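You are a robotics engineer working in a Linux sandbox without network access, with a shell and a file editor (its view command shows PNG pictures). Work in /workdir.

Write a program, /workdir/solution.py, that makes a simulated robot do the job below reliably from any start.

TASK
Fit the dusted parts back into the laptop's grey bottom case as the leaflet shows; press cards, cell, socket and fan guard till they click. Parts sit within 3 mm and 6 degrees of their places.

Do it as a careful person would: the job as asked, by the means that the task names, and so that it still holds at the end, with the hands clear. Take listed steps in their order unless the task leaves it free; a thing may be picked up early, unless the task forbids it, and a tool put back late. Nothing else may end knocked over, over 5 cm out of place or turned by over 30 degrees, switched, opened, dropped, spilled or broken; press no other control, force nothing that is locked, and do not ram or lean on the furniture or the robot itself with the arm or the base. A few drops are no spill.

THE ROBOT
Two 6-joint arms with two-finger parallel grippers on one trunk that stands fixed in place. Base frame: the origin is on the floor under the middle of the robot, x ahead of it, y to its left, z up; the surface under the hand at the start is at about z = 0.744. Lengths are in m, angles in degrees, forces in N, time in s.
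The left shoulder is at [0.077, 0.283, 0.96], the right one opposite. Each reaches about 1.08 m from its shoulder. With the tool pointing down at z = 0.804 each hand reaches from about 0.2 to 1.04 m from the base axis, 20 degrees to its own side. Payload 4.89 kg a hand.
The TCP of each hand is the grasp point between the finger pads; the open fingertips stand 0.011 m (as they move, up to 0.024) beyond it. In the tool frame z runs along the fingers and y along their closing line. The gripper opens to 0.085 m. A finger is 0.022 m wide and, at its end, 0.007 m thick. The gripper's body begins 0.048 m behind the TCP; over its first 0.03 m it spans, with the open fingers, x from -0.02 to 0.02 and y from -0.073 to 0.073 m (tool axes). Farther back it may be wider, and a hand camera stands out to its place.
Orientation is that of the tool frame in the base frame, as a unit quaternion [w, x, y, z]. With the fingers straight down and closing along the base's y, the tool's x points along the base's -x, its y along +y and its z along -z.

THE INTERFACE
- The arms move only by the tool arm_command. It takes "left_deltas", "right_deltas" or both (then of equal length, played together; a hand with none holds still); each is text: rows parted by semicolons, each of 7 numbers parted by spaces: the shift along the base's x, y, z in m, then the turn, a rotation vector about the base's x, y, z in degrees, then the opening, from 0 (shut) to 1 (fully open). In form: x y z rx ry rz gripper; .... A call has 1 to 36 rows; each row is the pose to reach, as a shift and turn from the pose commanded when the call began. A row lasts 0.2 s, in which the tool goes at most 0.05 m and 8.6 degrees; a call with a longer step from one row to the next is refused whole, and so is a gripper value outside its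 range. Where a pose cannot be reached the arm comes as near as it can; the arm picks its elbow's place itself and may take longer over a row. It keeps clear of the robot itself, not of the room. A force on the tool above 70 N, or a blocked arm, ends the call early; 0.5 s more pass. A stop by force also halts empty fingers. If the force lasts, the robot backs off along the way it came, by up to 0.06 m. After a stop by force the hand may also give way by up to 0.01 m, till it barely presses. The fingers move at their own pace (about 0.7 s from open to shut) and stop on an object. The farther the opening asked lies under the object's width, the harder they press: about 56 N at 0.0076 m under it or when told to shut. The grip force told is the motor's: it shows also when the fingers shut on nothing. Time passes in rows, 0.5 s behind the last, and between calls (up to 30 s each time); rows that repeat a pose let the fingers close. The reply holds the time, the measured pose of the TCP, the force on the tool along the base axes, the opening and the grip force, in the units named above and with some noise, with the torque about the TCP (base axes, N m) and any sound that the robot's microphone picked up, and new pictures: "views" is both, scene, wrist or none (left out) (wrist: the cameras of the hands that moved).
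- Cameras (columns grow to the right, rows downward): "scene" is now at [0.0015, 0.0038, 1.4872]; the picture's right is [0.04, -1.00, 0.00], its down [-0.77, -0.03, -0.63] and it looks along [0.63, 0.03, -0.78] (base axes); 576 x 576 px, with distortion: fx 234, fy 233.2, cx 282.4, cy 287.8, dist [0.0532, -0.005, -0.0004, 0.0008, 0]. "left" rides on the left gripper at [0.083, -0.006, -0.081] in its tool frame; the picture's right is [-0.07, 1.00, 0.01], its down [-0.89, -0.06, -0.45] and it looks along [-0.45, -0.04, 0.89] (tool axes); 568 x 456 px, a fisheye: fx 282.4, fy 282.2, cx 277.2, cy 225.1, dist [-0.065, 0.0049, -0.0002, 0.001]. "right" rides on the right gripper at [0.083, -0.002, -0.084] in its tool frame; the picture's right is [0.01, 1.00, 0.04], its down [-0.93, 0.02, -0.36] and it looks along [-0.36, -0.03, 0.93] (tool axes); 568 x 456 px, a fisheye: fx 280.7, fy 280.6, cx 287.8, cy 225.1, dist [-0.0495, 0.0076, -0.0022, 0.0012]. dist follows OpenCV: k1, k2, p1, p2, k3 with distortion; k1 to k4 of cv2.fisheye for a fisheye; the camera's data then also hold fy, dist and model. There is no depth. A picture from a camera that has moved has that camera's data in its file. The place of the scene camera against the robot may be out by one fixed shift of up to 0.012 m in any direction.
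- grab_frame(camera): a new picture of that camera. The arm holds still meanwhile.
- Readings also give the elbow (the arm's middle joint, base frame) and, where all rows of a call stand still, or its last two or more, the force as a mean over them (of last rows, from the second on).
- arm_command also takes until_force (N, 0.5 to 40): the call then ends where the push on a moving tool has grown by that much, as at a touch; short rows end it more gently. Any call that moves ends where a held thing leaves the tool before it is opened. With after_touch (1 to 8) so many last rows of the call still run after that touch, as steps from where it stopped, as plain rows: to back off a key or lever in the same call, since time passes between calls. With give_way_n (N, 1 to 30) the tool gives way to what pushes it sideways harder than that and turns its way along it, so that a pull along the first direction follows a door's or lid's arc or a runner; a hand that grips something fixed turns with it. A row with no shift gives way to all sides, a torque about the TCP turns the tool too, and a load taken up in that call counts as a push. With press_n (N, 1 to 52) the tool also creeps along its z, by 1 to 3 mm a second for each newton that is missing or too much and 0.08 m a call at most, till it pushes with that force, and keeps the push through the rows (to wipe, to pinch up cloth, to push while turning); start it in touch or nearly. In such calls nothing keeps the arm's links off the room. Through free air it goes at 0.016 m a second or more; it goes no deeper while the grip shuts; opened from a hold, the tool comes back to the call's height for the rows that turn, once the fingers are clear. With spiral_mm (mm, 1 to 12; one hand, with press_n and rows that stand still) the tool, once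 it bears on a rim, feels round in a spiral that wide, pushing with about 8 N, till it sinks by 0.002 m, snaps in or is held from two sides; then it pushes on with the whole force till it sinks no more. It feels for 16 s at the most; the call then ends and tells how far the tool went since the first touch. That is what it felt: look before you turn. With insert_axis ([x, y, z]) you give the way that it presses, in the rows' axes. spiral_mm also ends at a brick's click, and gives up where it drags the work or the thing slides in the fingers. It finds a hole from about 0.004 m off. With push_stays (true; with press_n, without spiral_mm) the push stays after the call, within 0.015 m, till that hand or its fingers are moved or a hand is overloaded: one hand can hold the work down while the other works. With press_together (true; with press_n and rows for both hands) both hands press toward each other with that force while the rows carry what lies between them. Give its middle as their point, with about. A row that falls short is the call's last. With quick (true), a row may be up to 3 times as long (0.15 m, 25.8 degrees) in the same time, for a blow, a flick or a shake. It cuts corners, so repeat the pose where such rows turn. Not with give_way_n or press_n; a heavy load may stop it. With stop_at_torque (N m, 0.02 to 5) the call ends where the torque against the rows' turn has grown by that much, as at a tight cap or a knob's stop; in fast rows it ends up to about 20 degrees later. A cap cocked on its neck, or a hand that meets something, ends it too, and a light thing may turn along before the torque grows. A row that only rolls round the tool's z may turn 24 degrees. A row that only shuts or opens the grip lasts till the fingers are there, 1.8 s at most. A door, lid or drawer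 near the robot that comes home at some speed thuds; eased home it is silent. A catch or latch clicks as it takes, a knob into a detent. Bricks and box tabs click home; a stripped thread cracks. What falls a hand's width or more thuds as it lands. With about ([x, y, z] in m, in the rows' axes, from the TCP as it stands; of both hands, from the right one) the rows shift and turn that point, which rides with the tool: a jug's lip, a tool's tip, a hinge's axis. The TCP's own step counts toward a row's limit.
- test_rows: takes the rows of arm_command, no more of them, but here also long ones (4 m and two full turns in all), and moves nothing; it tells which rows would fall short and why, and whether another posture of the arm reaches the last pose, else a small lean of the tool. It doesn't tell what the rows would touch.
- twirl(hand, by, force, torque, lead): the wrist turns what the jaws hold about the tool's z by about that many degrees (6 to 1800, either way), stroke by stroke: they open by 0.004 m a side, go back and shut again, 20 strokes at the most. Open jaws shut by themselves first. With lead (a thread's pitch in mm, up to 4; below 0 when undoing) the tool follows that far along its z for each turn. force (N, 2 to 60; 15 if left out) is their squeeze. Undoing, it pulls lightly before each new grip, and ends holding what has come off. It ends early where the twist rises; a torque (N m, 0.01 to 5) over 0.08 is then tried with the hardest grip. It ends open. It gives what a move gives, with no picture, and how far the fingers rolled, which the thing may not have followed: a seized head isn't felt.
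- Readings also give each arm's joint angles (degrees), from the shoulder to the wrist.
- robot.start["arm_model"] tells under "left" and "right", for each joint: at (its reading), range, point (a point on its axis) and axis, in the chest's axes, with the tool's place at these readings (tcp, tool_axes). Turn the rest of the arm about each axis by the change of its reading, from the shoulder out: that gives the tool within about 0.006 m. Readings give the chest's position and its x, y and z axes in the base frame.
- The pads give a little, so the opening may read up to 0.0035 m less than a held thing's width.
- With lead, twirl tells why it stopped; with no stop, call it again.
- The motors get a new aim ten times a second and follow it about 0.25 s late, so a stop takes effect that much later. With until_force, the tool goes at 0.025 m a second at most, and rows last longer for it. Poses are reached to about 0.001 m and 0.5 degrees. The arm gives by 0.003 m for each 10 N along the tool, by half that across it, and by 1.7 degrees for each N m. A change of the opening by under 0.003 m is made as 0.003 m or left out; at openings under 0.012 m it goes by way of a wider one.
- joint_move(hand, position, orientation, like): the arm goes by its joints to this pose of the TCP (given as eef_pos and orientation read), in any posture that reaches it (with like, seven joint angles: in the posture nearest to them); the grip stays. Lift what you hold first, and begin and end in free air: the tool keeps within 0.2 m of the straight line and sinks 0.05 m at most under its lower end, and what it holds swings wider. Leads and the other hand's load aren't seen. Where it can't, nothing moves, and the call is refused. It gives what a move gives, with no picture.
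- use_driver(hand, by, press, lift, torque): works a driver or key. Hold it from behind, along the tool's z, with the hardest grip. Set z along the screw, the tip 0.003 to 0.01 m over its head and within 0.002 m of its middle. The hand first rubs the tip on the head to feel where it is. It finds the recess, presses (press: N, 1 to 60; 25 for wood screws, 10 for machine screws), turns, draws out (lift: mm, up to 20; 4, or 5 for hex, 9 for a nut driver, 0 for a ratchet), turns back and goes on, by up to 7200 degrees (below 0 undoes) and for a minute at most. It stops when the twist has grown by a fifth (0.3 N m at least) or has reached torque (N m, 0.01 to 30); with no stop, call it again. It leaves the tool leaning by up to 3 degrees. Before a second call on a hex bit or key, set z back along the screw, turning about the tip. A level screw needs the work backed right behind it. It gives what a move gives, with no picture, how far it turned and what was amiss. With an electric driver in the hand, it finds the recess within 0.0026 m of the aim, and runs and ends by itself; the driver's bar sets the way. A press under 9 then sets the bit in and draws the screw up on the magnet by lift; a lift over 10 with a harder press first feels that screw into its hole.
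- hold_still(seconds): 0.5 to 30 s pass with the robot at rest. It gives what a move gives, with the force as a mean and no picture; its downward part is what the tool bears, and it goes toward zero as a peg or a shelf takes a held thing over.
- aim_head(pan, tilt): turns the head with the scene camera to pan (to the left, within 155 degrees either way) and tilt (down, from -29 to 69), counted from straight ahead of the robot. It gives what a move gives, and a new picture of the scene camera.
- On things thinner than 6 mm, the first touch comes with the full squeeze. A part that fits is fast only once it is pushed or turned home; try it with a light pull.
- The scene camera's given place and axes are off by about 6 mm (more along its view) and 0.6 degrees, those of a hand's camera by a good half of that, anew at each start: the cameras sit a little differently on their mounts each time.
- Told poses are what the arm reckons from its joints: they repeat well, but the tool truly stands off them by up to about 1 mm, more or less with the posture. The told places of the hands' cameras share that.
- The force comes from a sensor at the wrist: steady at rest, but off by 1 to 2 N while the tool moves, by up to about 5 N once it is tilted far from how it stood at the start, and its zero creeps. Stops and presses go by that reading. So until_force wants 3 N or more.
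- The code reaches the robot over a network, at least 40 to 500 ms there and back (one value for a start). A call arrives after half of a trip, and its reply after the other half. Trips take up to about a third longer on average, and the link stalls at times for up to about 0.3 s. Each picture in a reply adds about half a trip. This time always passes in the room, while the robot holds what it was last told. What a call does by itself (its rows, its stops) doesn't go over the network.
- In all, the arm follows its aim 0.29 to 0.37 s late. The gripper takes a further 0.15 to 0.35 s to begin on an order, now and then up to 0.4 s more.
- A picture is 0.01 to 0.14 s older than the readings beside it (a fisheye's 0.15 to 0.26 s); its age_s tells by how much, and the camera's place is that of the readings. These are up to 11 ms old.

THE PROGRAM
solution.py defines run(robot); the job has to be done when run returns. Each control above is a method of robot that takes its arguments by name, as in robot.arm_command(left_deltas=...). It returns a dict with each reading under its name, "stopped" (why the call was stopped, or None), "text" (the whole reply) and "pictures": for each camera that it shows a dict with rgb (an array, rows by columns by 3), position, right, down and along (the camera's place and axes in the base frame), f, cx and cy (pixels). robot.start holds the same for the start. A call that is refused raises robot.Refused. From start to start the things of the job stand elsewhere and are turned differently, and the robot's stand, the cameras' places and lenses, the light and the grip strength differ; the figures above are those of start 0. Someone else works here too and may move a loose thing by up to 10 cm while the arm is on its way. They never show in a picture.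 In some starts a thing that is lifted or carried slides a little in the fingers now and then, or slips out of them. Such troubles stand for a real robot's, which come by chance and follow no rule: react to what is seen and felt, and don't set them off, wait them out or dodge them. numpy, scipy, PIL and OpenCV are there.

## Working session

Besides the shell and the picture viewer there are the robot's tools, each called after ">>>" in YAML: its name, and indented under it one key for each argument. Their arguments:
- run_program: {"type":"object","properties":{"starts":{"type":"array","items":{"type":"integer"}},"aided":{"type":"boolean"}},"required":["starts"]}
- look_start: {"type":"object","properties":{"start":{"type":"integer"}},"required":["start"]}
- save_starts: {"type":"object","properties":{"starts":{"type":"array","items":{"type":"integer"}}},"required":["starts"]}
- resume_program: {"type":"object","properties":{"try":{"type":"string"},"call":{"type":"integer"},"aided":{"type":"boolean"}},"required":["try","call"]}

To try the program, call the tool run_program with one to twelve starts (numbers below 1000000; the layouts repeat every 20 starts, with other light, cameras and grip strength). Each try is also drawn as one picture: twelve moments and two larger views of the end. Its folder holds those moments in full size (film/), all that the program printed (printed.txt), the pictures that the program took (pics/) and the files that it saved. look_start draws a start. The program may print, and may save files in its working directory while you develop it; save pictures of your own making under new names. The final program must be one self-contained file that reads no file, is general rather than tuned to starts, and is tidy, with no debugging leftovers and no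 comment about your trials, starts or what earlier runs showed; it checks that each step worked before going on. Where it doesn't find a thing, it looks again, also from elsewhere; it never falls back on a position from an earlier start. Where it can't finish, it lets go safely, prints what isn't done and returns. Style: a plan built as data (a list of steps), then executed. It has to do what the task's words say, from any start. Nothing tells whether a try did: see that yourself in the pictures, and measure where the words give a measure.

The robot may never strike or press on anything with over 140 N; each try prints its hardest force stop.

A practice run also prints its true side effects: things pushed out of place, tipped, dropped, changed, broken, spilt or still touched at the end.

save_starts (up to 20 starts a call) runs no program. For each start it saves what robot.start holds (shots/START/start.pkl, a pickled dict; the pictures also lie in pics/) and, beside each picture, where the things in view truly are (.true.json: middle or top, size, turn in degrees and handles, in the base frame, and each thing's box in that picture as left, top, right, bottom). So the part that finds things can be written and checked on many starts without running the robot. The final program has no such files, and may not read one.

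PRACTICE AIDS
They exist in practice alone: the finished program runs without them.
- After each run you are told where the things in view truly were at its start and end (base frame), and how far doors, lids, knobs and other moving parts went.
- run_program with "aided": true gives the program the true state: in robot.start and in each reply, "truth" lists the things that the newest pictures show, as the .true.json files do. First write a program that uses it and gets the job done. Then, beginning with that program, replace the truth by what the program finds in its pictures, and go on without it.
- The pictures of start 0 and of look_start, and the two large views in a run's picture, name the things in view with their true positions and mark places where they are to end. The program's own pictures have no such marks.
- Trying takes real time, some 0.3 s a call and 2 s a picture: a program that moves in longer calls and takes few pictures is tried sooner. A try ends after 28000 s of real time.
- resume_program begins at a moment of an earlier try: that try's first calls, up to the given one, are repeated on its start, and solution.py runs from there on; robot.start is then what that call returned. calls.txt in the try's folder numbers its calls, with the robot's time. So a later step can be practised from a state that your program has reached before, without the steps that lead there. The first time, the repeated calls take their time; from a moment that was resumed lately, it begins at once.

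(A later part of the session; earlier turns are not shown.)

```bash
cd /workdir/src; cat p7*.py
```

```text
# --------------------------------------------------------------------------------------------- job

ATTEMPTS = 6
CLEARANCE = 32.0                # the height over the case's floor at which things are carried
FINGER_GAP = 8.0                # how much wider than a part the fingers open
STOPOVER = (-20, -52, 2)        # a free place in the case, to take a new grip on a part
CALIBRATION_VIEWS = [(40, 22, 250, 0), (120, -8, 230, -70), (120, 22, 290, -40), (40, -8, 290, -80),
                     (-40, 22, 220, -70), (-120, -8, 290, -40), (-120, 22, 230, -40), (-40, -8, 250, 0)]
SIDE_VIEWS = [(65, 0, 0), (40, 45, 0), (40, -45, 0), (0, 55, 0), (0, -55, 0), (-45, 0, 0)]
FEELERS = [(0, 0)] + [(np.cos(angle), np.sin(angle)) for angle in np.radians([0, 120, 240, 60, 180, 300])]


@dataclass
class Hold:
    """One way for an arm to hold a part."""
    arm: Arm
    grip: Grip
    lean: float
    flip: float
    slide: float
    cant: float     # only while the part lies; the fingers then turn it square to them
    turn: float     # which of a symmetric part's like turns is meant

    @cached_property
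    def taking(self):
        return frame(yaw=self.turn) @ self.grip.tool(self.lean, self.flip, self.slide, self.cant)

    @cached_property
    def carrying(self):
        return self.grip.tool(self.lean, self.flip, self.slide)


class Job:
    def __init__(self, robot):
        self.robot = robot
        self.arms = [Arm(robot, "left"), Arm(robot, "right")]
        self.case = None
        self.views = {}
        self.done = []

    # Moving about

    def use(self, arm):
        if arm is not self.arm:
            self.arm.park()
            self.arm = arm
            self.case[2, 3] = arm.floor or self.case[2, 3]

    def intrusion(self, points):
        """How far the points reach into the room that the leaflet may take behind the case."""
        _, back, up = apply(inv(self.case), points).T
        return max(0.0, np.max(back - 145 - 0.55 * up))

    def aloft(self, pose, hull, least=0.0):
        return raised(pose, max(least, self.case[2, 3] + CLEARANCE - apply(pose, hull)[:, 2].min()))

    def travel(self, target, hull, **options):
        """Takes the hand to a pose, over the parts and in front of the leaflet."""
        arm, poses = self.arm, []
        ends = self.aloft(arm.pose, hull), self.aloft(target, hull)
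        route = arm.path(*ends, 0.9 * options.get("stride", 45))
        allowances = np.linspace(*(self.intrusion(apply(end, hull)) for end in ends), len(route) + 1)
        for pose, allowed in zip(route[:-1], allowances[1:]):
            pose = frame(*self.case[:3, 1] * min(0, allowed - self.intrusion(apply(pose, hull)))) @ self.aloft(pose, hull)
            inward = unit((arm.base - pose[:3, 3]) * (1, 1, 0))
            poses.append(frame(*inward * max(0, 5 - arm.posture(pose)[0]) * 1.2) @ pose)
        stopped = arm.move(ends[0], *poses, ends[1], target, **options)
        if stopped or norm(offset(target, arm.pose)) > 12:
            raise Trouble(stopped or "the arm didn't get there")

    def look(self, spot, height, turn=None, lean=0, slant=10):
        """A picture from this high over a spot. At turn 0 the camera is on the robot's side of the hand."""
        arm, hull = self.arm, self.arm.hull(WIDE)
        twist = twist_and_swing(arm.pose)[0] if turn is None else yaw_of(self.case) + 90 + turn
        options = [(stray + 3 * self.intrusion(apply(pose, hull)), pose)
                   for pose, stray in arm.viewpoints(spot, height, twist, lean, slant) if arm.reaches(pose, 15)]
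        if not options:
            raise Trouble(f"the {arm.side} camera can't get there")
        self.travel(cheapest(options), hull, opening=WIDE, rest=3)
        return arm.picture()

    def approach(self, goal, hull, **options):
        """Ends above the goal, with one picture from there and one from beside it."""
        over, pictures = self.aloft(goal, hull, 18), []
        sides = [frame(*apply(frame(yaw=twist_and_swing(over)[0]), shift)) @ over for shift in SIDE_VIEWS]
        beside = min(sides, key=lambda pose: self.intrusion(apply(pose, hull)) + 1e3 * (not self.arm.reaches(pose, 6)))
        for pose in (beside, over):
            self.travel(pose, hull, rest=3, **options)
            pictures.append(self.arm.picture())
        return pictures

    # Finding things

    def nominal(self, step):
        """Where the part belongs, by what is known of the case."""
        return self.case @ (frame(*PLAN[0].seat) if step.host is MAINBOARD else np.eye(4)) @ frame(*step.seat)

    def seat(self, step, pictures, covers=()):
        """Where the part belongs, by pictures of its host. The case may have slid since it was last seen."""
        known = self.nominal(step) @ inv(frame(*step.seat))
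        covers = [*covers, *((other.part, self.nominal(other)) for other in self.done if other.part is not step.host)]
        doubt = 3, 3, 0.1, 0.02, 0.02, 1.5
        seen, score, _ = fit(step.host, known, pictures, doubt, 8, covers)
        if score < 0.45:
            seen, score, _ = max((fit(step.host, known @ frame(x, y), pictures, doubt, 10, covers)
                                  for x, y in itertools.product((0, -7, 7), repeat=2)), key=lambda result: result[1])
        if score < 0.3:
            raise Trouble(f"the {step.host.name} isn't where it was")
        x, y, _, _, _, turn = offset(self.case, seen @ inv(known) @ self.case)
        self.case = self.case @ frame(x, y, 0, turn)
        return seen @ frame(*step.seat)

    def survey(self, arm, wider=0):
        self.use(arm)
        side = -np.sign(arm.base[1])
        self.views[arm] = [self.look(apply(self.case, (side * x, y, 0)), 230, 0, slant=5)
                           for x, y in ((80, 50), (80, -150 - wider), (330 + wider, -150 - wider), (330 + wider, 50))]
        return self.views[arm]

    def prepare(self):
        """Finds the case, and learns how each hand's camera sits."""
        scene = Picture(self.robot.start["pictures"]["scene"], Lens())
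        self.case = Overview([scene], frame(800, 0, 752, -90), (1500, 800), 6).search(TRAY)[0][1]
        for arm in self.arms[::-1]:
            side = -np.sign(arm.base[1])
            pictures = self.survey(arm) + [self.look(apply(self.case, (side * x, y, 10)), 160, turn, lean, 10 + lean)
                                           for turn, lean, x, y in CALIBRATION_VIEWS]
            calibrate(pictures, apply(self.case, (side * 250, -40, 10)), 340, 0.55)
            grey = np.median(pictures[0].flattened(level_grid(self.case, 150, 4))[0], (0, 1))
            arm.lens.gain = np.float32(grey.mean() / grey)
            self.find_case(pictures[:2])

    def find_case(self, pictures):
        """Measures the case, then touches its floor to tie the camera's heights to the fingertips."""
        arm = self.arm
        found = Overview(pictures, self.case, (480, 380), 2).search(CASE)
        rough = next((pose for _, pose in found if abs(wrap(yaw_of(pose) - yaw_of(self.case))) < 30), self.case)
        self.case, score, _ = max((fit(CASE, raised(rough, height), pictures, (5, 5, 8, 0.02, 0.02, 2), 10)
                                   for height in range(-20, 21, 8)), key=lambda result: result[1])
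        if score < 0.35:
            raise Trouble("the case isn't to be seen")
        touch = Grip((-20, -55, 0), 0, 30).tool()
        pictures = pictures[:1] + self.approach(self.case @ touch, arm.hull(30), opening=30)
        self.case = levelled(fit(CASE, self.case, pictures, (3, 3, 3, 0.02, 0.02, 1))[0])
        arm.move(raised(self.case @ touch, 5))
        if arm.move(raised(self.case @ touch, -4), stride=0.8, until_force=3):
            error = np.clip((arm.pose - self.case @ touch)[2, 3], -2, 2)
            arm.lens.mount = frame(*pictures[-1].told[2, :3] * error) @ arm.lens.mount
            self.case = raised(self.case, error)
        arm.floor = self.case[2, 3]

    def sightings(self, step, overview, count):
        """The likeliest poses of the part, other than where something else is already fitted."""
        taken = [self.nominal(other) for other in self.done if other.seat[:2] != step.seat[:2]]
        return [pose for _, pose in overview.search(step.part, count + 4)
                if all(norm((pose - place)[:2, 3]) > 10 for place in taken)][:count]

    def inspect(self, step, rough):
        """Takes a close look for the part round this pose. Gives its exact pose and a picture, or None."""
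        part, spot = step.part, np.r_[rough[:2, 3], self.case[2, 3] + 6]
        self.use(min(self.arms, key=lambda arm: norm(arm.base - spot) - 150 * (arm is self.arm)))
        pictures = [self.look(spot, 130 + 0.7 * part.radius, slant=slant) for slant in (3, 28)]
        overview = Overview(pictures, frame(*spot), 2 * part.radius + 130, np.clip(part.radius / 35, 0.8, 2))
        found = []
        for rough in self.sightings(step, overview, 3):
            pose, edges, _ = measure(part, rough, pictures)
            if pose[2, 3] > self.case[2, 3] - 14:
                found.append((edges * np.sqrt(colour_match(part, pose, pictures)), pose))
        score, pose = max(found, key=lambda entry: entry[0], default=(0, None))
        if score < np.interp(part.radius, (10, 12, 45, 65), (0.68, 0.56, 0.52, 0.42)):
            return None
        return (pose if part.mark is None else self.way_round(part, pose)), pictures[0]

    def way_round(self, part, pose):
        """Looks at the part's sides from two opposite corners for its mark."""
        corner = (yaw_of(pose) - yaw_of(self.case)) % 90
        pictures = [self.look(pose[:3, 3], 140, corner + turn, slant=42) for turn in (45, -135)]

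        def lightness(option):
            points = apply(option, part.mark)
            picture = max(pictures, key=lambda picture: unit(picture.eye - points.mean(0)) @ option[:3, 1])
            return np.percentile(picture.tones(points)[:, 0], 30)

        return max((pose @ frame(yaw=360 * n / part.folds) for n in range(part.folds)), key=lightness)

    def places_to_look(self, step, last_seen):
        if last_seen is not None:
            yield last_seen
        for wider in (None, 0, 90):
            if wider is not None:
                for arm in sorted(self.arms, key=lambda arm: arm is not self.arm):
                    self.survey(arm, wider)
            bench = Overview(sum(self.views.values(), []), self.case @ frame(0, -40, 6), (1140, 570), 1.5)
            yield from self.sightings(step, bench, 2 if wider is None else 4)

    def find(self, step, last_seen):
        for rough in self.places_to_look(step, last_seen):
            found = self.inspect(step, rough)
            if found:
                return found
        raise Trouble("it isn't to be seen")

    # Handling a part

    def crowding(self, part, pose, hold, picture):
        """The share of the fingertips' room that doesn't show as bare tray, if the part lies on the tray."""
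        def bare(points):
            return likeness(picture.tones(apply(pose, points)), NAMES.index("tray"), shade=0.9) > 0.55

        width = hold.grip.width
        tips = apply(hold.taking, [(x, side * (width / 2 + out), fingertip(width))
                                   for x in range(-12, 13, 4) for out in (1.5, 4, 8, 12) for side in (-1, 1)])
        beside = part.cast(apply(inv(pose), picture.eye), tips)[1] < 0
        depth = np.clip((hold.grip.at[2] - tips[:, 2] - 1.5) / 2, 0.05, 1)
        return np.mean(beside * depth * ~bare(tips)) * (bare(part.surround).mean() > 0.4)

    def choose(self, step, pose, picture, failed):
        """The best way to hold the part, both where it lies and where it belongs; None if there is none."""
        part, seat, best, lowest = step.part, self.nominal(step), None, np.inf
        turns = range(0, 360, 360 // min(part.folds, 8)) if part.mark is None else [0]
        ways = [(grip.cost + abs(lean) + 6 * abs(cant) + 4 * abs(share) + sum(
            10 + 10 * (hold.slide == share * grip.play) for hold in failed if hold.grip is grip), grip, lean, share * grip.play, cant)
                for grip in step.grips for lean in range(-32, 33, 4) for cant in (0, -3, 3, -6, 6)
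                for share in ((0, -0.5, 0.5, -1, 1) if grip.play else (0,))]
        for least, grip, lean, slide, cant in sorted(ways, key=lambda way: way[0]):
            for arm, flip, turn in itertools.product(self.arms, (0, 180), turns) if least < lowest else ():
                hold = Hold(arm, grip, lean, flip, slide, cant, turn)
                ends = pose @ hold.taking, seat @ hold.carrying
                if all(arm.reaches(raised(end, 30), 7) and apply(end, arm.camera)[2] > self.case[2, 3] + 60 for end in ends):
                    cost = (least + 3 * (arm is not self.arm) + 60 * np.sqrt(self.crowding(part, pose, hold, picture))
                            + (len(arm.path(arm.pose, ends[0], 45)) + len(arm.path(*ends, 45))) / 8
                            + sum(self.intrusion(apply(end, arm.hull(grip.width))) for end in ends) / 3)
                    if cost < lowest:
                        best, lowest = hold, cost
        return best

    def pick(self, step, pose, hold, deeper):
        """Grips the part and lifts it. Gives its pose on the tool."""
        arm, width = hold.arm, hold.grip.width
        self.use(arm)
        pictures = self.approach(pose @ hold.taking, arm.hull(width + FINGER_GAP), opening=width + FINGER_GAP)
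        pose, score, _ = fit(step.part, pose, pictures, (1.5, 1.5, 1, 1, 1, 3), 7)
        if score < 0.5:
            raise Trouble("it has been moved")
        goal = pose @ raised(hold.taking, -deeper)
        arm.move(pose @ raised(hold.taking, 14))
        if arm.move(goal, stride=3, until_force=4) and (arm.pose - goal)[2, 3] > 1.2 + deeper:
            raise Trouble("something is in the fingers' way")
        arm.move(opening=width - 7)
        if not (arm.holding and -3.6 < arm.width - width < 1.5):
            raise Trouble("the fingers missed it")
        error = offset(pose @ hold.taking, arm.pose) * (1, 0, 1, 0, 1, 0)
        if arm.move(raised(arm.pose, 15), stride=5) or not arm.holding:
            raise Trouble("it didn't come up")
        return inv(hold.carrying @ nudge(error))

    def in_hand(self, part, hold, held, pictures):
        """The part's pose on the tool. It may have slid or swung between the fingers."""
        pictures = [picture.in_tool_frame() for picture in pictures]
        doubt = (0.2, 1.5, 0.2, 2, 0.7, 0.7) if hold.grip.across == 0 else (1.5, 0.2, 0.2, 0.7, 2, 0.7)
        doubt = doubt if part.radius < 60 else (3, 3, 3, 4, 4, 3)
        pose, score, count = fit(part, held, pictures, doubt, 8)
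        if score < 0.5:
            tip = frame(z=fingertip(hold.grip.width))
            slips = [tip @ frame(x, 0, z, 0, swing) @ inv(tip) for x in (0, -4, 4) for z in (0, 2) for swing in (0, -10, 10)]
            other = max((fit(part, slip @ held, pictures, doubt, 8) for slip in slips), key=lambda result: result[1])
            pose, score, count = other if other[1] > score + 0.12 else (pose, score, count)
        if score < 0.33 and count > 50:
            raise Trouble("it has shifted in the fingers")
        return pose

    def place(self, step, hold, held):
        """Sets the part into its seat, feeling round for it where it comes down on a pin or bracket."""
        arm, part = hold.arm, step.part
        for feelers in (FEELERS[:1], FEELERS, FEELERS, FEELERS[:1]):
            hull = np.vstack([arm.hull(hold.grip.width), apply(held, part.hull)])
            pictures = self.approach(self.nominal(step) @ inv(held), hull, stride=35)
            held = self.in_hand(part, hold, held, pictures)
            for picture in pictures:
                picture.riders.append((part, held))
            goal = self.seat(step, pictures) @ inv(held)
            for shift in feelers:
                arm.move(frame(*shift, 10) @ goal, stride=8)
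                arm.move(frame(*shift, -3) @ goal, stride=1.3, until_force=4)
                if (arm.pose - goal)[2, 3] < step.drop or not arm.holding:
                    return
                arm.move(raised(arm.pose, 4))

    def let_go(self):
        """Opens the fingers only once what they hold is borne by something, and lifts the hand clear."""
        arm = self.arm
        if arm.holding and not arm.reply["stopped"]:
            arm.move(raised(arm.pose, self.case[2, 3] - arm.pose[2, 3]), stride=2.5, until_force=4)
        arm.move(opening=arm.width + 4)
        arm.move(raised(arm.pose, 18), stride=6)

    def misfit(self, step, tool):
        """Looks at the part in its seat. Gives its pose, and how far it is off sideways, in turn and in height."""
        part, expected = step.part, self.nominal(step)
        pictures = self.approach(expected @ tool, self.arm.hull(WIDE), opening=WIDE)
        seat = self.seat(step, pictures, [(part, expected)])
        pose, score, _ = fit(part, seat, pictures, (3, 3, 3, 4, 4, 4), 7)
        if score < 0.5:
            pose, score, _ = measure(part, seat, pictures)
        if score < 0.42:
            raise Trouble("it isn't in its seat")
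        off = offset(seat, pose)
        return pose, norm(off[:2]), abs(off[5]) * (part.folds < 8), apply(inv(seat) @ pose, part.hull)[:, 2].max()

    def press(self, step, pose):
        """Pushes down on the part, harder bit by bit, till it clicks."""
        options = [(abs(lean) + 8 * (arm is not self.arm) + len(arm.path(arm.pose, pose @ grip.tool(lean, flip), 1e3)) / 8,
                    (arm, grip, grip.tool(lean, flip)))
                   for arm, grip, flip, lean in itertools.product(self.arms, step.press, (0, 180), range(-20, 21, 4))
                   if arm.reaches(raised(pose @ grip.tool(lean, flip), 30), 7)]
        if not options:
            raise Trouble("it is too far to press")
        arm, grip, tool = cheapest(options)
        self.use(arm)
        goal = levelled(pose) @ tool
        self.travel(raised(goal, 6), arm.hull(grip.width), opening=grip.width, rest=2)
        arm.move(raised(goal, -3), stride=2, until_force=4)
        start, pushed = arm.pose, np.zeros(3)
        while not arm.clicked and arm.force[2] < 52 and pushed[2] > -36:
            push = np.r_[np.clip(arm.force[:2] * 0.15, -1, 1), -3]
            pushed += push
            if arm.move(frame(*push) @ arm.pose):
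                break
        arm.move(frame(*-pushed) @ arm.pose, frame(*-pushed) @ raised(arm.pose, 12), stride=8)
        return tool

    def fit_part(self, step):
        """Carries out one step of the plan. Tells whether it is done."""
        failed, last_seen = [], None
        for _ in range(ATTEMPTS):
            try:
                pose, picture = self.find(step, last_seen)
                last_seen, leg = pose, step
                hold = self.choose(step, pose, picture, failed)
                if hold is None:
                    leg = replace(step, host=CASE, seat=STOPOVER, drop=30)
                    hold = self.choose(leg, pose, picture, failed)
                if hold is None:
                    raise Trouble("it is out of reach")
                failed.append(hold)
                held = self.pick(step, pose, hold, min(0.6 * (len(failed) - 1), 1.2))
                failed.pop()
                for arm in self.arms:
                    arm.clicked = False
                try:
                    self.place(leg, hold, held)
                finally:
                    last_seen = hold.arm.pose @ held
                self.let_go()
                if leg is step:
                    self.finish(step, hold.carrying)
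                    self.done.append(step)
                    return True
            except Trouble as trouble:
                print(f"{step.part.name}: {trouble}")
                self.let_go()
        return False

    def finish(self, step, tool):
        """Checks the part in its seat, and presses it home if it is one that clicks."""
        pose, aside, turned, high = self.misfit(step, tool)
        if step.press and aside < 3 and turned < 6 and high < 6:
            pose, aside, turned, high = self.misfit(step, self.press(step, pose))
            if not any(arm.clicked for arm in self.arms):
                raise Trouble("it didn't click")
        if aside > 2.2 or turned > 4.5 or high > 2.4:
            raise Trouble("it doesn't sit right")


def run(robot):
    job = Job(robot)
    job.prepare()
    for step in PLAN:
        if not job.fit_part(step) and step.part is MAINBOARD:
            break
    job.arm.park()
```

```bash
cd /workdir/dev; cat rec.py lg.py mk.sh res.sh x.py; ls ../runs/017_start1 ../runs/017_start5; head -c 1500 ../runs/017_start1/log.txt
```

```text
import pickle, time, sys
np.set_printoptions(precision=2, suppress=True, linewidth=200)
_picture = Arm.picture
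_count = [0]
def _rec_picture(self):
    p = _picture(self)
    p.n = _count[0]; _count[0] += 1
    with open('pics.pkl', 'ab') as f:
        pickle.dump(dict(png=cv2.imencode('.png', p.rgb)[1], told=p.told, focal=p.focal, middle=p.middle, dist=p.dist, side=self.side, tool=self.pose, width=self.width,
                         mount=self.lens.mount, gain=self.lens.gain), f)
    return p
Arm.picture = _rec_picture
def LOG(*a):
    with open('log.txt', 'a') as f: print(*a, file=f)
def _f(v): return ' '.join('%.2f'%x for x in np.ravel(v))
_move = Arm.move
_calls=[0]
def _rec_move(self, *targets, **kw):
    want = targets[-1] if targets else self.pose
    r = _move(self, *targets, **kw)
    extra = {k: v for k, v in self.reply.items() if not k.startswith(('left', 'right', 'chest', 'head', 'stopped')) and k not in ('text', 'pictures', 'truth', 'time_s', 'stopped')}
    if len(targets) < 2 or r:
        e = Rotation.from_matrix(self.pose[:3,:3] @ want[:3,:3].T).as_rotvec(degrees=True)
        LOG('   mv t%.0f' % self.reply['time_s'], self.side[0], {k: (round(v,1) if isinstance(v,float) else v) for k, v in kw.items() if k not in ('rest', 'stride')}, 'z %.1f' % self.pose[2,3], 'err', _f((self.pose - want)[:3, 3]), '|', _f(e), 'F', np.round(self.force,1), 'w %.1f' % self.width,
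            'g %.0f' % self.reply[self.side + '_finger_force'], ('STOP' if 'as was asked' in r else r) if r else '', extra or '')
    if kw.get('press_n') or kw.get('spiral_mm') or r:
        with open('texts.txt', 'a') as f: print(kw, [l for l in self.reply['text'].split('\n') if not l.startswith(('left_', 'right_', 'chest', 'head'))], file=f)
    return r
Arm.move = _rec_move
_fit = fit
_depth = [0]
def fit(shape, pose, pictures, doubt, *a, **kw):
    r = _fit(shape, pose, pictures, doubt, *a, **kw)
    who = sys._getframe(1).f_code.co_name
    if not _depth[0] and not who.startswith('<'):
        LOG('  fit', who, shape.name, 'pics', [p.n for p in pictures], 'moved', _f(offset(pose, r[0])), 'score %.2f n %d' % r[1:3])
        with open('fits.pkl', 'ab') as f: pickle.dump((who, shape.name, [(p.n, inv(p.pose) @ r[0]) for p in pictures], r[1]), f)
    return r
_measure = measure
def measure(shape, rough, pictures, *a, **kw):
    _depth[0] += 1
    r = _measure(shape, rough, pictures, *a, **kw)
    _depth[0] -= 1
    LOG('  measure', shape.name, 'pics', [p.n for p in pictures], 'at', np.round(r[0][:3,3],1), 'yaw %.1f tilt %.1f' % (yaw_of(r[0]), tilt_of(r[0])), 'e %.2f c %.2f' % (r[1], colour_match(shape, r[0], pictures)))
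    with open('fits.pkl', 'ab') as f: pickle.dump(('measure', shape.name, [(p.n, inv(p.pose) @ r[0]) for p in pictures], r[1]), f)
    return r
def _wrap(name, show):
    inner = getattr(Job, name)
    def outer(self, *a, **kw):
        try: r = inner(self, *a, **kw)
        except Trouble as t:
            LOG(' TROUBLE', name, t); raise
        s = show(self, a, r)
        if s: LOG(' ' + name.upper(), s)
        return r
    setattr(Job, name, outer)
_wrap('choose', lambda j, a, r: '%s w%d lean %d flip %d slide %.0f cant %d' % (r.arm.side[0], r.grip.width, r.lean, r.flip, r.slide, r.cant) if r else 'none')
_wrap('misfit', lambda j, a, r: _f(r[1:]))
_wrap('fit_part', lambda j, a, r: '%s %s t=%.0f\n' % (a[0].part.name, r, j.arm.reply['time_s']))
_wrap('find_case', lambda j, a, r: 'floor %.2f mount %s' % (j.arm.floor, _f(offset(np.eye(4), j.arm.lens.mount))))
for _n in ('pick', 'place', 'find', 'finish'): _wrap(_n, lambda j, a, r: None)
class _Counter:
    def __init__(s, robot): s.robot, s.start, s.n = robot, robot.start, 0
    def __getattr__(s, k):
        f = getattr(s.robot, k)
        if k == 'Refused': return f
        def g(**kw):
            s.n += 1
            return f(**kw)
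        return g
def _pic_state(p): return dict(rgb=p.rgb, told=p.told, focal=p.focal, middle=p.middle, dist=p.dist, fisheye=p.fisheye, hand=p.hand, n=p.n)
def save_state(job, name):
    pickle.dump(dict(case=job.case, done=[PLAN.index(s) for s in job.done], arm=job.arms.index(job.arm),
                     arms=[{k: v for k, v in a.__dict__.items() if k not in ('robot', 'lens', 'reply')} for a in job.arms], lens=[a.lens.__dict__ for a in job.arms],
                     views={job.arms.index(a): [_pic_state(p) for p in v] for a, v in job.views.items()}), open('state_%s.pkl' % name, 'wb'))
    LOG(' STATE', name, 'call', job.robot.n)
def load_state(robot, path):
    d = pickle.load(open(path, 'rb')); job = Job.__new__(Job); job.robot = robot; job.arms = []
    for a, l in zip(d['arms'], d['lens']):
        A = Arm.__new__(Arm); A.__dict__.update(a); A.robot = robot; A.lens = Lens(); A.lens.__dict__.update(l); A.reply = robot.start; job.arms.append(A)
    job.case, job.arm = d['case'], job.arms[d['arm']]
    shapes = {s.name: s for s in globals().values() if isinstance(s, Shape)}
    job.done = [PLAN[k] for k in d['done']]; job.views = {}
    for k, v in d['views'].items():
        job.views[job.arms[k]] = []
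        for r in v:
            p = Picture.__new__(Picture); p.__dict__.update(r); p.lens = job.arms[k].lens; p.riders = [(gripper_shape(85), np.eye(4))]; job.views[job.arms[k]].append(p)
    return job
_fit_part = Job.fit_part
def _fit_part_saving(self, step):
    r = _fit_part(self, step)
    if isinstance(self.robot, _Counter): save_state(self, str(PLAN.index(step)))
    return r
Job.fit_part = _fit_part_saving
_prepare = Job.prepare
def _prepare_saving(self):
    _prepare(self)
    if isinstance(self.robot, _Counter): save_state(self, 'p')
Job.prepare = _prepare_saving
_run = run
def run(robot): _run(_Counter(robot))
import sys,re,glob,numpy as np
# lg.py RUN [part ...] : one compact line per part
for d in sorted(glob.glob('/workdir/runs/%s*'%sys.argv[1])):
  print('==',d.split('/')[-1])
  for b in open(d+'/log.txt').read().split(' STATE'):
    m=re.search(r'FIT_PART (.*) (True|False)',b);name=m.group(1) if m else 'x'
    if len(sys.argv)>2 and not any(a in name or (a=='bad' and 'TROUBLE' in b) for a in sys.argv[2:]): continue
    o=[];best=None;pressing=False
    for l in b.split('\n')[1:]:
        if l.startswith('  measure'):
            e,c=map(float,re.search(r' e (\S+) c (\S+)',l).groups());n=re.search(r'\[(\d+),',l).group(1)
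            if best and best[0]==n: best[1].append(e*c**.5);o.pop()
            else: best=(n,[e*c**.5])
            o.append('see#%s '%n+'/'.join('%d'%(100*v) for v in sorted(best[1])[::-1][:2]))
        elif l.startswith('  fit'):
            w=l.split()[1];v=np.array(re.search(r'moved (.*) score',l).group(1).split(),float);sc=float(re.search(r'score (\S+)',l).group(1));n=re.search(r'\[(\d+),',l).group(1)
            big=abs(v[:3]).max()>.9 or abs(v[3:]).max()>2.5
            if w=='misfit' or big or sc<.55: o.append('%s#%s'%(w[:4],n)+'(%.1f %.1f %.1f%s)'%(*v[:3],' r%.0f,%.0f,%.0f'%tuple(v[3:]) if abs(v[3:]).max()>2 else '')+('s%d'%(sc*100) if sc<.6 else ''))
            state=w
        elif 'CHOOSE' in l: o.append(re.sub(r' (lean|slide|cant) -?0| flip \d+','',l[8:]))
        elif ' mv ' in l:
            e=np.array(re.search(r'err (.*) \|',l).group(1).split(),float);F=np.array(re.search(r'F \[(.*?)\]',l).group(1).split(),float)
            if 'until_force' in l:
                if state=='seat': o.append('v%.1f'%(e[2]-3))
                elif state=='find_case': o.append('touch%.1f'%(e[2]-4))
                elif 'STOP' in l and state=='pick': o.append('BLOCK%.1f'%e[2])
            if 'heard' in l: o.append(re.search(r"heard': '(.*?)'",l).group(1)+'@%.0f/%.0f'%(F[2],np.hypot(*F[:2])))
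            if 'stopped' in l: o.append('!'+l[l.index('):')+2:][:28])
        elif 'TROUBLE' in l: o.append('**'+l[9:50]+'**')
        elif 'FIND_CASE' in l: o.append(l[11:23])
        elif 'FIT_PART' in l: o.append(l.split()[-1]+(' FAILED' if 'False' in l else ''))
    if o: print(name[:7],':',' '.join(o))
#!/bin/bash
# mk.sh extra.py -> solution.py
cd /workdir/src; cat p[1-9]*.py > ../solution.py; cd ../dev; for f in "$@"; do cat $f >> ../solution.py; done
#!/bin/bash
# res.sh RUN STATE FROM TO : builds a solution that resumes; prints the call number
d=$(ls -d /workdir/runs/$1*); n=$(grep "STATE $2 " $d/log.txt | awk '{print $4}'); echo $(basename $d) call $n
cat > x.py <<F
def run(robot):
    job=load_state(_Counter(robot),'$d/state_$2.pkl');job.robot.n=$n
    for step in PLAN[$3:$4]: job.fit_part(step)
F
./mk.sh rec.py x.py
def run(robot):
    job=load_state(_Counter(robot),'/workdir/runs/014_start4/state_p.pkl');job.robot.n=52
    for step in PLAN[0:16]: job.fit_part(step)
../runs/017_start1:
calls.txt
film
film.png
fits.pkl
log.txt
pics
pics.pkl
printed.txt
solution.py
state_0.pkl
state_1.pkl
state_10.pkl
state_11.pkl
state_12.pkl
state_13.pkl
state_14.pkl
state_15.pkl
state_2.pkl
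state_3.pkl
state_4.pkl
state_5.pkl
state_6.pkl
state_7.pkl
state_8.pkl
state_9.pkl
state_p.pkl
texts.txt

../runs/017_start5:
calls.txt
film
film.png
fits.pkl
log.txt
pics
pics.pkl
printed.txt
solution.py
state_0.pkl
state_1.pkl
state_10.pkl
state_11.pkl
state_12.pkl
state_13.pkl
state_14.pkl
state_15.pkl
state_2.pkl
state_3.pkl
state_4.pkl
state_5.pkl
state_6.pkl
state_7.pkl
state_8.pkl
state_9.pkl
state_p.pkl
texts.txt
  fit find_case case pics [2, 14, 15] moved 0.02 -0.05 0.11 -0.00 -0.00 0.00 score 0.63 n 1668
   mv t61 r {} z 781.7 err 0.04 0.03 0.48 | -0.23 0.00 -0.26 F [0.2 0.1 0.4] w 29.9 g 0  
   mv t64 r {'until_force': 3} z 776.2 err 0.14 0.33 3.98 | -0.23 0.00 -0.26 F [0.  0.1 1.2] w 29.9 g 0 STOP 
 FIND_CASE floor 752.49 mount -0.47 -1.02 -7.70 -0.19 0.20 0.19
  fit find_case case pics [16, 28, 29] moved -0.12 0.30 0.18 -0.00 0.00 0.02 score 0.63 n 1325
   mv t123 l {} z 780.1 err 0.27 -0.88 -0.21 | -0.23 0.12 0.07 F [-0.3  0.   0.2] w 30.3 g 0  
   mv t125 l {'until_force': 3} z 775.5 err 0.27 -0.08 4.19 | 0.34 0.11 0.19 F [-0.2 -0.3  0.9] w 30.3 g 0 STOP 
 FIND_CASE floor 751.79 mount -1.69 3.34 -1.02 -0.18 0.36 0.00
 STATE p call 65
  measure mainboard pics [30, 31] at [662.2 250.1 760.5] yaw 125.7 tilt 3.2 e 0.74 c 0.85
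  measure mainboard pics [30, 31] at [662.2 250.3 760.4] yaw -54.3 tilt 3.4 e 0.27 c 0.36
  measure mainboard pics [30, 31] at [628.1 295.2 759.9] yaw -61.2 tilt 8.5 e 0.19 c 0.26
 CHOOSE l w26 lean 0 flip 180 slide 0 cant 0
  fit pick mainboard pics [32, 33] moved 0.09 -0.02 -0.01 0.22 0.39 -0.11 score 0.69 n 724
   mv t145 l {} z 801.2 err 0.33 0.31 0.13 | 0.29 -0.25 0.13 F [-0.5 -0.5  0.5] w 34.3 g 0  
   mv t146 l {'until_force': 4} z 787.5 err 0.00 -0.57 0.41 | -0.17 -0.14 0.14 F [-0.2 -0.1  0. ] w 34.3 g 0  
   mv t148 l {'opening': 19} z 787.5 err 0.00 0.00 0.00 | -0.05 0.41 -0.00 F [-0.5 -0.1  0.1] w 25.8 g 93  
   mv t150 l {} z 802.3 err 0.10 0.20 -0
```

```bash
cd /workdir/dev; sed -i "s/    o=\[\];best=None;pressing=False/    o=[];best=None;state='find_case'/" lg.py; python lg.py 017; cat ../runs/017_start1/printed.txt | tail -30
```

```text
== 017_start1
x : touch-0.0 floor 752.49 touch0.2 floor 751.79
mainboa : see#30 68/16 l w26 v0.3 misf#36(0.7 0.4 0.3) t=170
process : see#38 62/39 l w35 slide -3 v3.1 misf#44(-0.0 -0.3 0.5) t=206
fan : see#46 29/21 see#48 29/20 see#58 71/18 l w54 v1.1 misf#66(-0.0 -0.2 0.9) t=301
fan gua : see#68 86/26 l w58 v2.0 misf#74(-0.2 -0.2 1.8) snap@24/3 misf#76(0.3 0.4 0.4) t=350
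heat pi : see#78 58/48 l w62 BLOCK2.4 **pick something is in the fingers' way** see#82 60/49 l w14 in_h#86(0.3 -0.3 -0.4)s47 seat#86(1.2 0.2 0.1) v0.2 misf#88(0.2 -0.7 -1.9 r-1,-3,1)s51 t=405
memory  : see#90 65/40 l w30 lean 4 ! the force on the tool passe **pick the fingers missed it** see#94 76/44 r w68 in_h#98(-0.0 -0.9 0.2 r-4,0,0)s41 v5.4 seat#100(0.4 -0.0 0.1)s54 misf#100(0.2 -0.1 1.7) snap@1/1 misf#102(0.0 0.2 0.5) t=479
memory  : see#104 66/24 r w30 v1.8 misf#110(-0.2 0.4 1.5) snap@11/2 misf#112(-0.2 0.2 0.7) t=533
cell : see#114 72/36 r w20 v2.6 misf#120(0.2 0.1 0.9 r4,0,-0) snap@25/5 misf#122(0.1 0.5 -0.7 r3,-0,0) t=593
flash c : see#124 71/22 r w22 v0.5 snap@1/1 misf#130(0.1 0.1 0.4) misf#132(0.1 0.2 0.5) t=638
wireles : see#134 78/30 r w27 v4.6 misf#140(0.0 0.1 1.9) snap@1/0 misf#142(-0.0 0.2 0.8) t=684
socket : see#144 76/49 r w18 BLOCK2.9 **pick something is in the fingers' way** see#148 84/43 r w14 BLOCK3.6 **pick something is in the fingers' way** see#152 80/44 r w18 BLOCK4.3 **pick something is in the fingers' way** see#156 85/45 r w14 BLOCK3.4 **pick something is in the fingers' way** see#160 82/43 r w18 BLOCK3.7 **pick something is in the fingers' way** see#164 86/44 r w14 BLOCK3.1 **pick something is in the fingers' way** t=793 FAILED
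port bo : see#168 70/19 r w36 v0.8 misf#174(0.2 0.5 0.4) t=829
disk : see#176 75/33 r w4 v0.3 misf#182(0.1 0.3 0.3) t=866
battery : see#184 74/19 r w54 slide -40 v0.9 misf#190(0.0 -0.1 0.5) t=908
speaker : see#192 70/67 r w16 seat#196(-0.1 0.4 0.0)s54 v1.8 seat#198(0.1 -0.2 0.0)s53 misf#198(0.1 -0.2 1.8) t=947
speaker : see#200 68/27 r w56 pick#202(0.3 -0.2 -0.9) in_h#204(0.2 -0.2 0.0)s51 v0.6 seat#206(0.0 -0.0 0.1)s52 misf#206(-0.3 0.5 0.7 r4,-1,-0) t=984
== 017_start5
x : touch-0.3 floor 753.79 touch0.2 floor 752.89
mainboa : see#30 65/14 none l w26 lean -16 seat#34(-0.1 1.1 -0.0)s57 v6.7 see#36 62/15 r w26 lean -8 pick#38(0.2 -0.3 1.4) seat#40(0.3 -1.3 -0.0) v0.3 misf#42(-0.2 -0.6 0.8) t=216
process : see#44 61/39 r w35 lean -16 v1.3 seat#50(-0.1 0.0 0.1)s51 misf#50(0.1 -0.4 1.0 r1,-3,1)s53 t=258
fan : see#52 76/10 l w54 lean 8 v0.6 misf#60(-0.4 -0.1 0.6) t=315
fan gua : see#62 72/26 l w58 lean 8 in_h#66(1.3 0.4 -0.1) v5.8 v5.5 v5.5 v8.8 v5.3 v9.0 v5.3 v5.3 v5.4 v5.4 v5.3 v5.3 v5.5 v5.0 v5.2 v9.1 v33.1 misf#74(-2.0 0.2 2.9 r-1,-3,-0) ! the held thing left the too misf#76(-2.1 0.3 3.0 r-0,-2,-0) **finish it didn't click** see#78 83/33 l w58 lean 8 v1.2 misf#84(0.2 -0.2 1.8) snap@10/1 misf#86(0.2 -0.3 0.3) t=500
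heat pi : see#88 61/39 none l w62 slide -5 in_h#92(1.0 1.0 -1.3)s56 seat#92(0.2 -0.1 0.0)s54 v-3.0 v19.0 see#94 65/48 none l w62 slide -5 pick#96(-0.3 0.4 1.4) in_h#98(1.8 -0.1 -3.1)s41 seat#98(-0.1 0.1 0.1)s54 v-3.0 v17.0 see#100 61/46 none l w62 slide -5 BLOCK3.9 **pick something is in the fingers' way** see#104 63/46 none l w14 in_h#108(-0.6 0.5 1.2 r1,4,0) v2.8 see#110 62/45 none l w14 pick#112(0.6 0.2 -0.4)s54 in_h#114(-2.4 0.6 1.9 r1,5,0)s54 v1.0 see#116 63/46 none l w14 pick#118(0.6 -0.1 -0.4)s53 in_h#120(-2.4 0.8 2.3 r2,4,0)s57 v1.7 t=679 FAILED
memory  : see#122 69/26 r w68 lean -12 in_h#126(0.0 0.5 0.1)s45 seat#126(-0.0 -0.5 0.1)s54 v1.7 seat#128(1.2 -0.7 0.1)s54 misf#128(-0.0 -0.1 1.8) snap@5/2 misf#130(-0.1 0.0 0.8) t=740
memory  : see#132 10/8 see#134 62/37 r w30 v2.8 misf#140(0.2 0.4 1.6) snap@9/3 misf#142(-0.2 0.2 0.4) t=800
cell : see#144 88/26 r w20 lean -8 in_h#148(0.0 -1.5 -0.0)s52 seat#148(-0.4 0.1 0.0)s50 v3.4 seat#150(-0.0 -0.2 0.0)s52 misf#150(-0.9 1.5 1.9 r4,0,-0) **finish the arm didn't get there** see#152 82/82 r w20 lean -8 **pick the fingers missed it** BLOCK30.0 see#156 82/27 r w20 lean -8 BLOCK3.1 **pick something is in the fingers' way** see#160 91/91 r w20 lean -12 BLOCK2.8 **pick something is in the fingers' way** see#164 91/24 r w20 lean -12 BLOCK1.8 ! the held thing left the too **pick it didn't come up** see#168 95/94 r w20 lean -12 **pick the fingers missed it** BLOCK30.0 t=949 FAILED
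flash c : see#172 68/23 r w22 seat#176(-1.6 0.8 0.0)s50 v1.3 misf#178(-0.0 0.2 1.7) snap@18/3 misf#180(-0.0 -0.1 1.0 r-1,-2,0)s54 t=1001
wireles : see#182 60/31 r w30 lean -4 slide 2 in_h#186(0.1 1.0 0.1)s50 v5.1 misf#188(0.1 0.3 2.1) snap@5/2 misf#190(0.0 0.3 0.8) t=1051
socket : see#192 62/24 r w18 lean -8 ! the held thing left the too **place stopped in row 15 (right hand): the** see#196 14/13 see#198 8/7 see#200 21/19 see#210 17/16 see#212 16/16 see#214 17/16 see#216 17/16 see#226 62/30 r w18 lean -16 in_h#230(0.1 0.8 0.0)s44 seat#230(0.4 0.3 0.0)s54 v5.0 in_h#232(-0.1 -0.0 0.0)s43 seat#232(-0.1 0.0 0.0)s52 v3.3 v5.8 v4.8 v3.3 v7.0 v3.4 v3.2 in_h#234(0.0 -0.2 -0.0)s43 seat#234(0.1 0.2 0.0)s53 v3.8 v5.8 v6.8 v3.3 v5.7 v3.2 v4.3 in_h#236(-0.0 0.2 0.0)s43 v4.0 v32.7 seat#238(0.2 0.3 0.0)s53 misf#238(-0.1 -0.3 3.0 r-7,-0,2) seat#240(-0.1 0.1 0.0)s48 misf#240(0.6 -0.8 2.6 r-5,-0,0)s54 **finish it didn't click** see#242 59/34 see#244 18/11 see#246 23/21 see#256 16/16 see#258 20/19 see#260 14/13 see#262 15/13 see#272 6/6 see#274 20/20 see#276 24/18 see#278 23/19 **find it isn't to be seen** see#280 59/33 see#282 7/7 see#284 24/18 see#294 15/14 see#296 18/16 see#298 18/16 see#300 17/15 see#310 11/6 see#312 23/17 see#314 24/20 see#316 19/18 **find it isn't to be seen** see#318 58/34 see#320 6/5 see#322 23/17 see#332 15/15 see#334 16/15 see#336 18/16 see#338 15/12 see#348 21/12 see#350 23/21 see#352 24/18 see#354 24/21 **find it isn't to be seen** see#356 59/35 see#358 6/6 see#360 21/21 see#370 16/16 see#372 17/14 see#374 16/14 see#376 23/19 see#386 7/7 see#388 23/18 see#390 21/20 see#392 20/19 **find it isn't to be seen** t=1926 FAILED
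port bo : see#394 62/23 r w36 in_h#398(-0.6 0.1 -0.0 r0,5,1)s53 seat#398(-0.1 -0.2 -0.0)s50 v4.1 in_h#400(-0.3 -0.1 -0.1)s50 seat#400(0.1 0.1 0.0)s52 v4.1 v8.7 v4.0 v4.0 v8.2 v4.2 v4.0 in_h#402(0.0 0.0 -0.1)s47 seat#402(1.3 0.2 0.0)s50 v10.4 v10.8 v3.9 v4.0 v4.0 v3.7 v4.0 in_h#404(0.1 0.1 -0.0)s48 seat#404(0.3 0.1 0.0)s51 v3.9 v31.1 seat#406(-0.1 0.0 0.1)s48 misf#406(0.2 -0.4 0.1) t=2043
disk : see#408 68/45 none r w4 v11.5 see#414 75/55 r w4 seat#418(-0.6 0.3 0.1)s49 v1.1 seat#420(-0.1 0.1 0.1)s54 misf#420(0.2 0.1 0.6) t=2119
battery : see#422 64/35 r w54 seat#426(-0.8 -0.4 0.0)s49 v14.1 seat#428(0.6 -0.2 0.0)s50 v14.6 v14.7 v14.6 v14.8 v14.6 v14.4 v14.5 seat#430(-0.1 0.0 0.0)s50 v13.6 v13.9 v13.8 v13.8 v13.9 v13.6 v13.6 seat#432(0.1 0.3 0.0)s47 v14.6 v37.9 seat#434(-0.2 -0.1 0.1)s40 misf#434(0.1 -0.4 9.8 r15,-2,-1)s53 **finish it doesn't sit right** see#436 60/24 r w54 seat#440(0.1 0.0 0.0)s50 v14.4 seat#442(0.3 0.0 0.0)s50 v13.9 v13.8 v14.1 v13.9 v13.9 v13.9 v14.0 seat#444(-0.2 0.1 0.0)s49 v13.9 v14.4 v14.0 v14.1 v14.1 v14.3 v14.2 in_h#446(-0.0 0.0 0.5)s49 seat#446(-0.1 0.1 -0.0)s51 v13.9 v37.4 seat#448(-0.5 -0.3 0.1)s41 misf#448(-1.3 0.4 -6.0 r2,-2,-1)s28 see#448 55 **finish it doesn't sit right** see#450 59/23 r w54 in_h#454(-0.3 -0.2 -0.7)s51 seat#454(0.4 0.2 0.0)s48 v14.2 seat#456(-0.1 0.1 0.0)s49 v13.7 v13.9 v13.6 v13.8 v13.6 v13.7 v13.8 seat#458(0.3 0.1 0.0)s47 v14.5 v14.8 v14.9 v14.5 v14.4 v14.6 v14.7 in_h#460(-0.0 -0.0 -0.2)s52 seat#460(-0.1 -0.1 0.0)s48 v14.3 v37.7 seat#462(-0.3 0.1 0.1)s42 misf#462(1.4 -0.5 10.4 r16,-2,-1)s57 **finish it doesn't sit right** see#464 59/24 r w54 ! the held thing left the too **place stopped in row 7 (right hand): the ** see#469 57/25 r w54 ! the held thing left the too **pick it didn't come up** see#473 58/15 r w54 slide -20 seat#477(0.2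 0.0 0.0)s47 v14.4 seat#479(0.3 0.0 0.0)s50 v14.1 v14.0 v14.0 v14.2 v14.2 v13.9 v14.0 seat#481(-0.1 0.2 0.0)s50 v13.9 v13.9 v14.1 v14.1 v14.1 v13.9 v13.9 seat#483(-0.0 -0.4 0.0)s48 v14.2 v37.1 seat#485(0.0 -0.0 0.1)s46 misf#485(0.8 0.1 0.8)s15 see#485 14 **misfit it isn't in its seat** **finish it isn't in its seat** t=2589 FAILED
speaker : see#487 70/68 r w56 in_h#491(-0.2 0.5 -0.0)s43 seat#491(0.1 0.6 0.0)s50 v5.7 in_h#493(-0.0 0.1 0.0)s44 seat#493(-0.2 -0.0 0.0)s48 v6.0 v5.8 v6.2 v5.6 v5.6 v5.9 v5.7 in_h#495(0.2 0.1 -0.0)s43 seat#495(0.2 -0.1 0.0)s47 v5.7 v5.8 v5.8 v5.8 v5.7 v5.5 v6.1 ! the held thing left the too **place stopped in row 7 (right hand): the ** see#497 29/15 see#499 64/22 r w56 in_h#503(-0.1 0.2 0.0)s36 seat#503(-0.2 0.0 0.0)s49 v16.4 in_h#505(-0.0 -0.0 -0.0)s40 seat#505(0.1 -0.2 0.0)s46 v7.2 v7.6 v7.0 v6.9 v7.3 v7.1 v7.4 in_h#507(-0.1 0.3 -0.0)s42 seat#507(0.0 -0.1 0.0)s46 v7.2 v7.7 v7.1 v7.2 v7.7 v7.1 v7.7 in_h#509(-0.1 0.1 0.0)s41 seat#509(-0.1 0.4 0.0)s50 v7.6 v29.9 seat#511(-0.0 -0.3 0.1)s40 misf#511(0.1 0.8 1.8 r4,0,-0) **finish it doesn't sit right** see#513 60/37 r w56 pick#515(-0.0 0.2 -0.4)s50 **pick the fingers missed it** see#517 60/36 r w56 slide -2 pick#519(-0.2 -0.1 0.0)s51 BLOCK14.2 **pick something is in the fingers' way** see#521 63/37 r w16 BLOCK15.8 **pick something is in the fingers' way** see#525 56/34 r w56 slide 2 pick#527(-0.2 -0.1 0.5)s52 BLOCK4.0 **pick something is in the fingers' way** t=2878 FAILED
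speaker : see#529 10/9 see#531 20/18 see#541 72/64 r w56 in_h#545(-0.1 0.2 0.1)s41 seat#545(0.5 0.3 -0.0)s47 v0.8 seat#547(-0.1 0.0 0.0)s46 misf#547(-0.2 0.6 1.5 r4,1,0) t=2965
heat pipe: something is in the fingers' way
memory card: the fingers missed it
socket: something is in the fingers' way
socket: something is in the fingers' way
socket: something is in the fingers' way
socket: something is in the fingers' way
socket: something is in the fingers' way
socket: something is in the fingers' way
```

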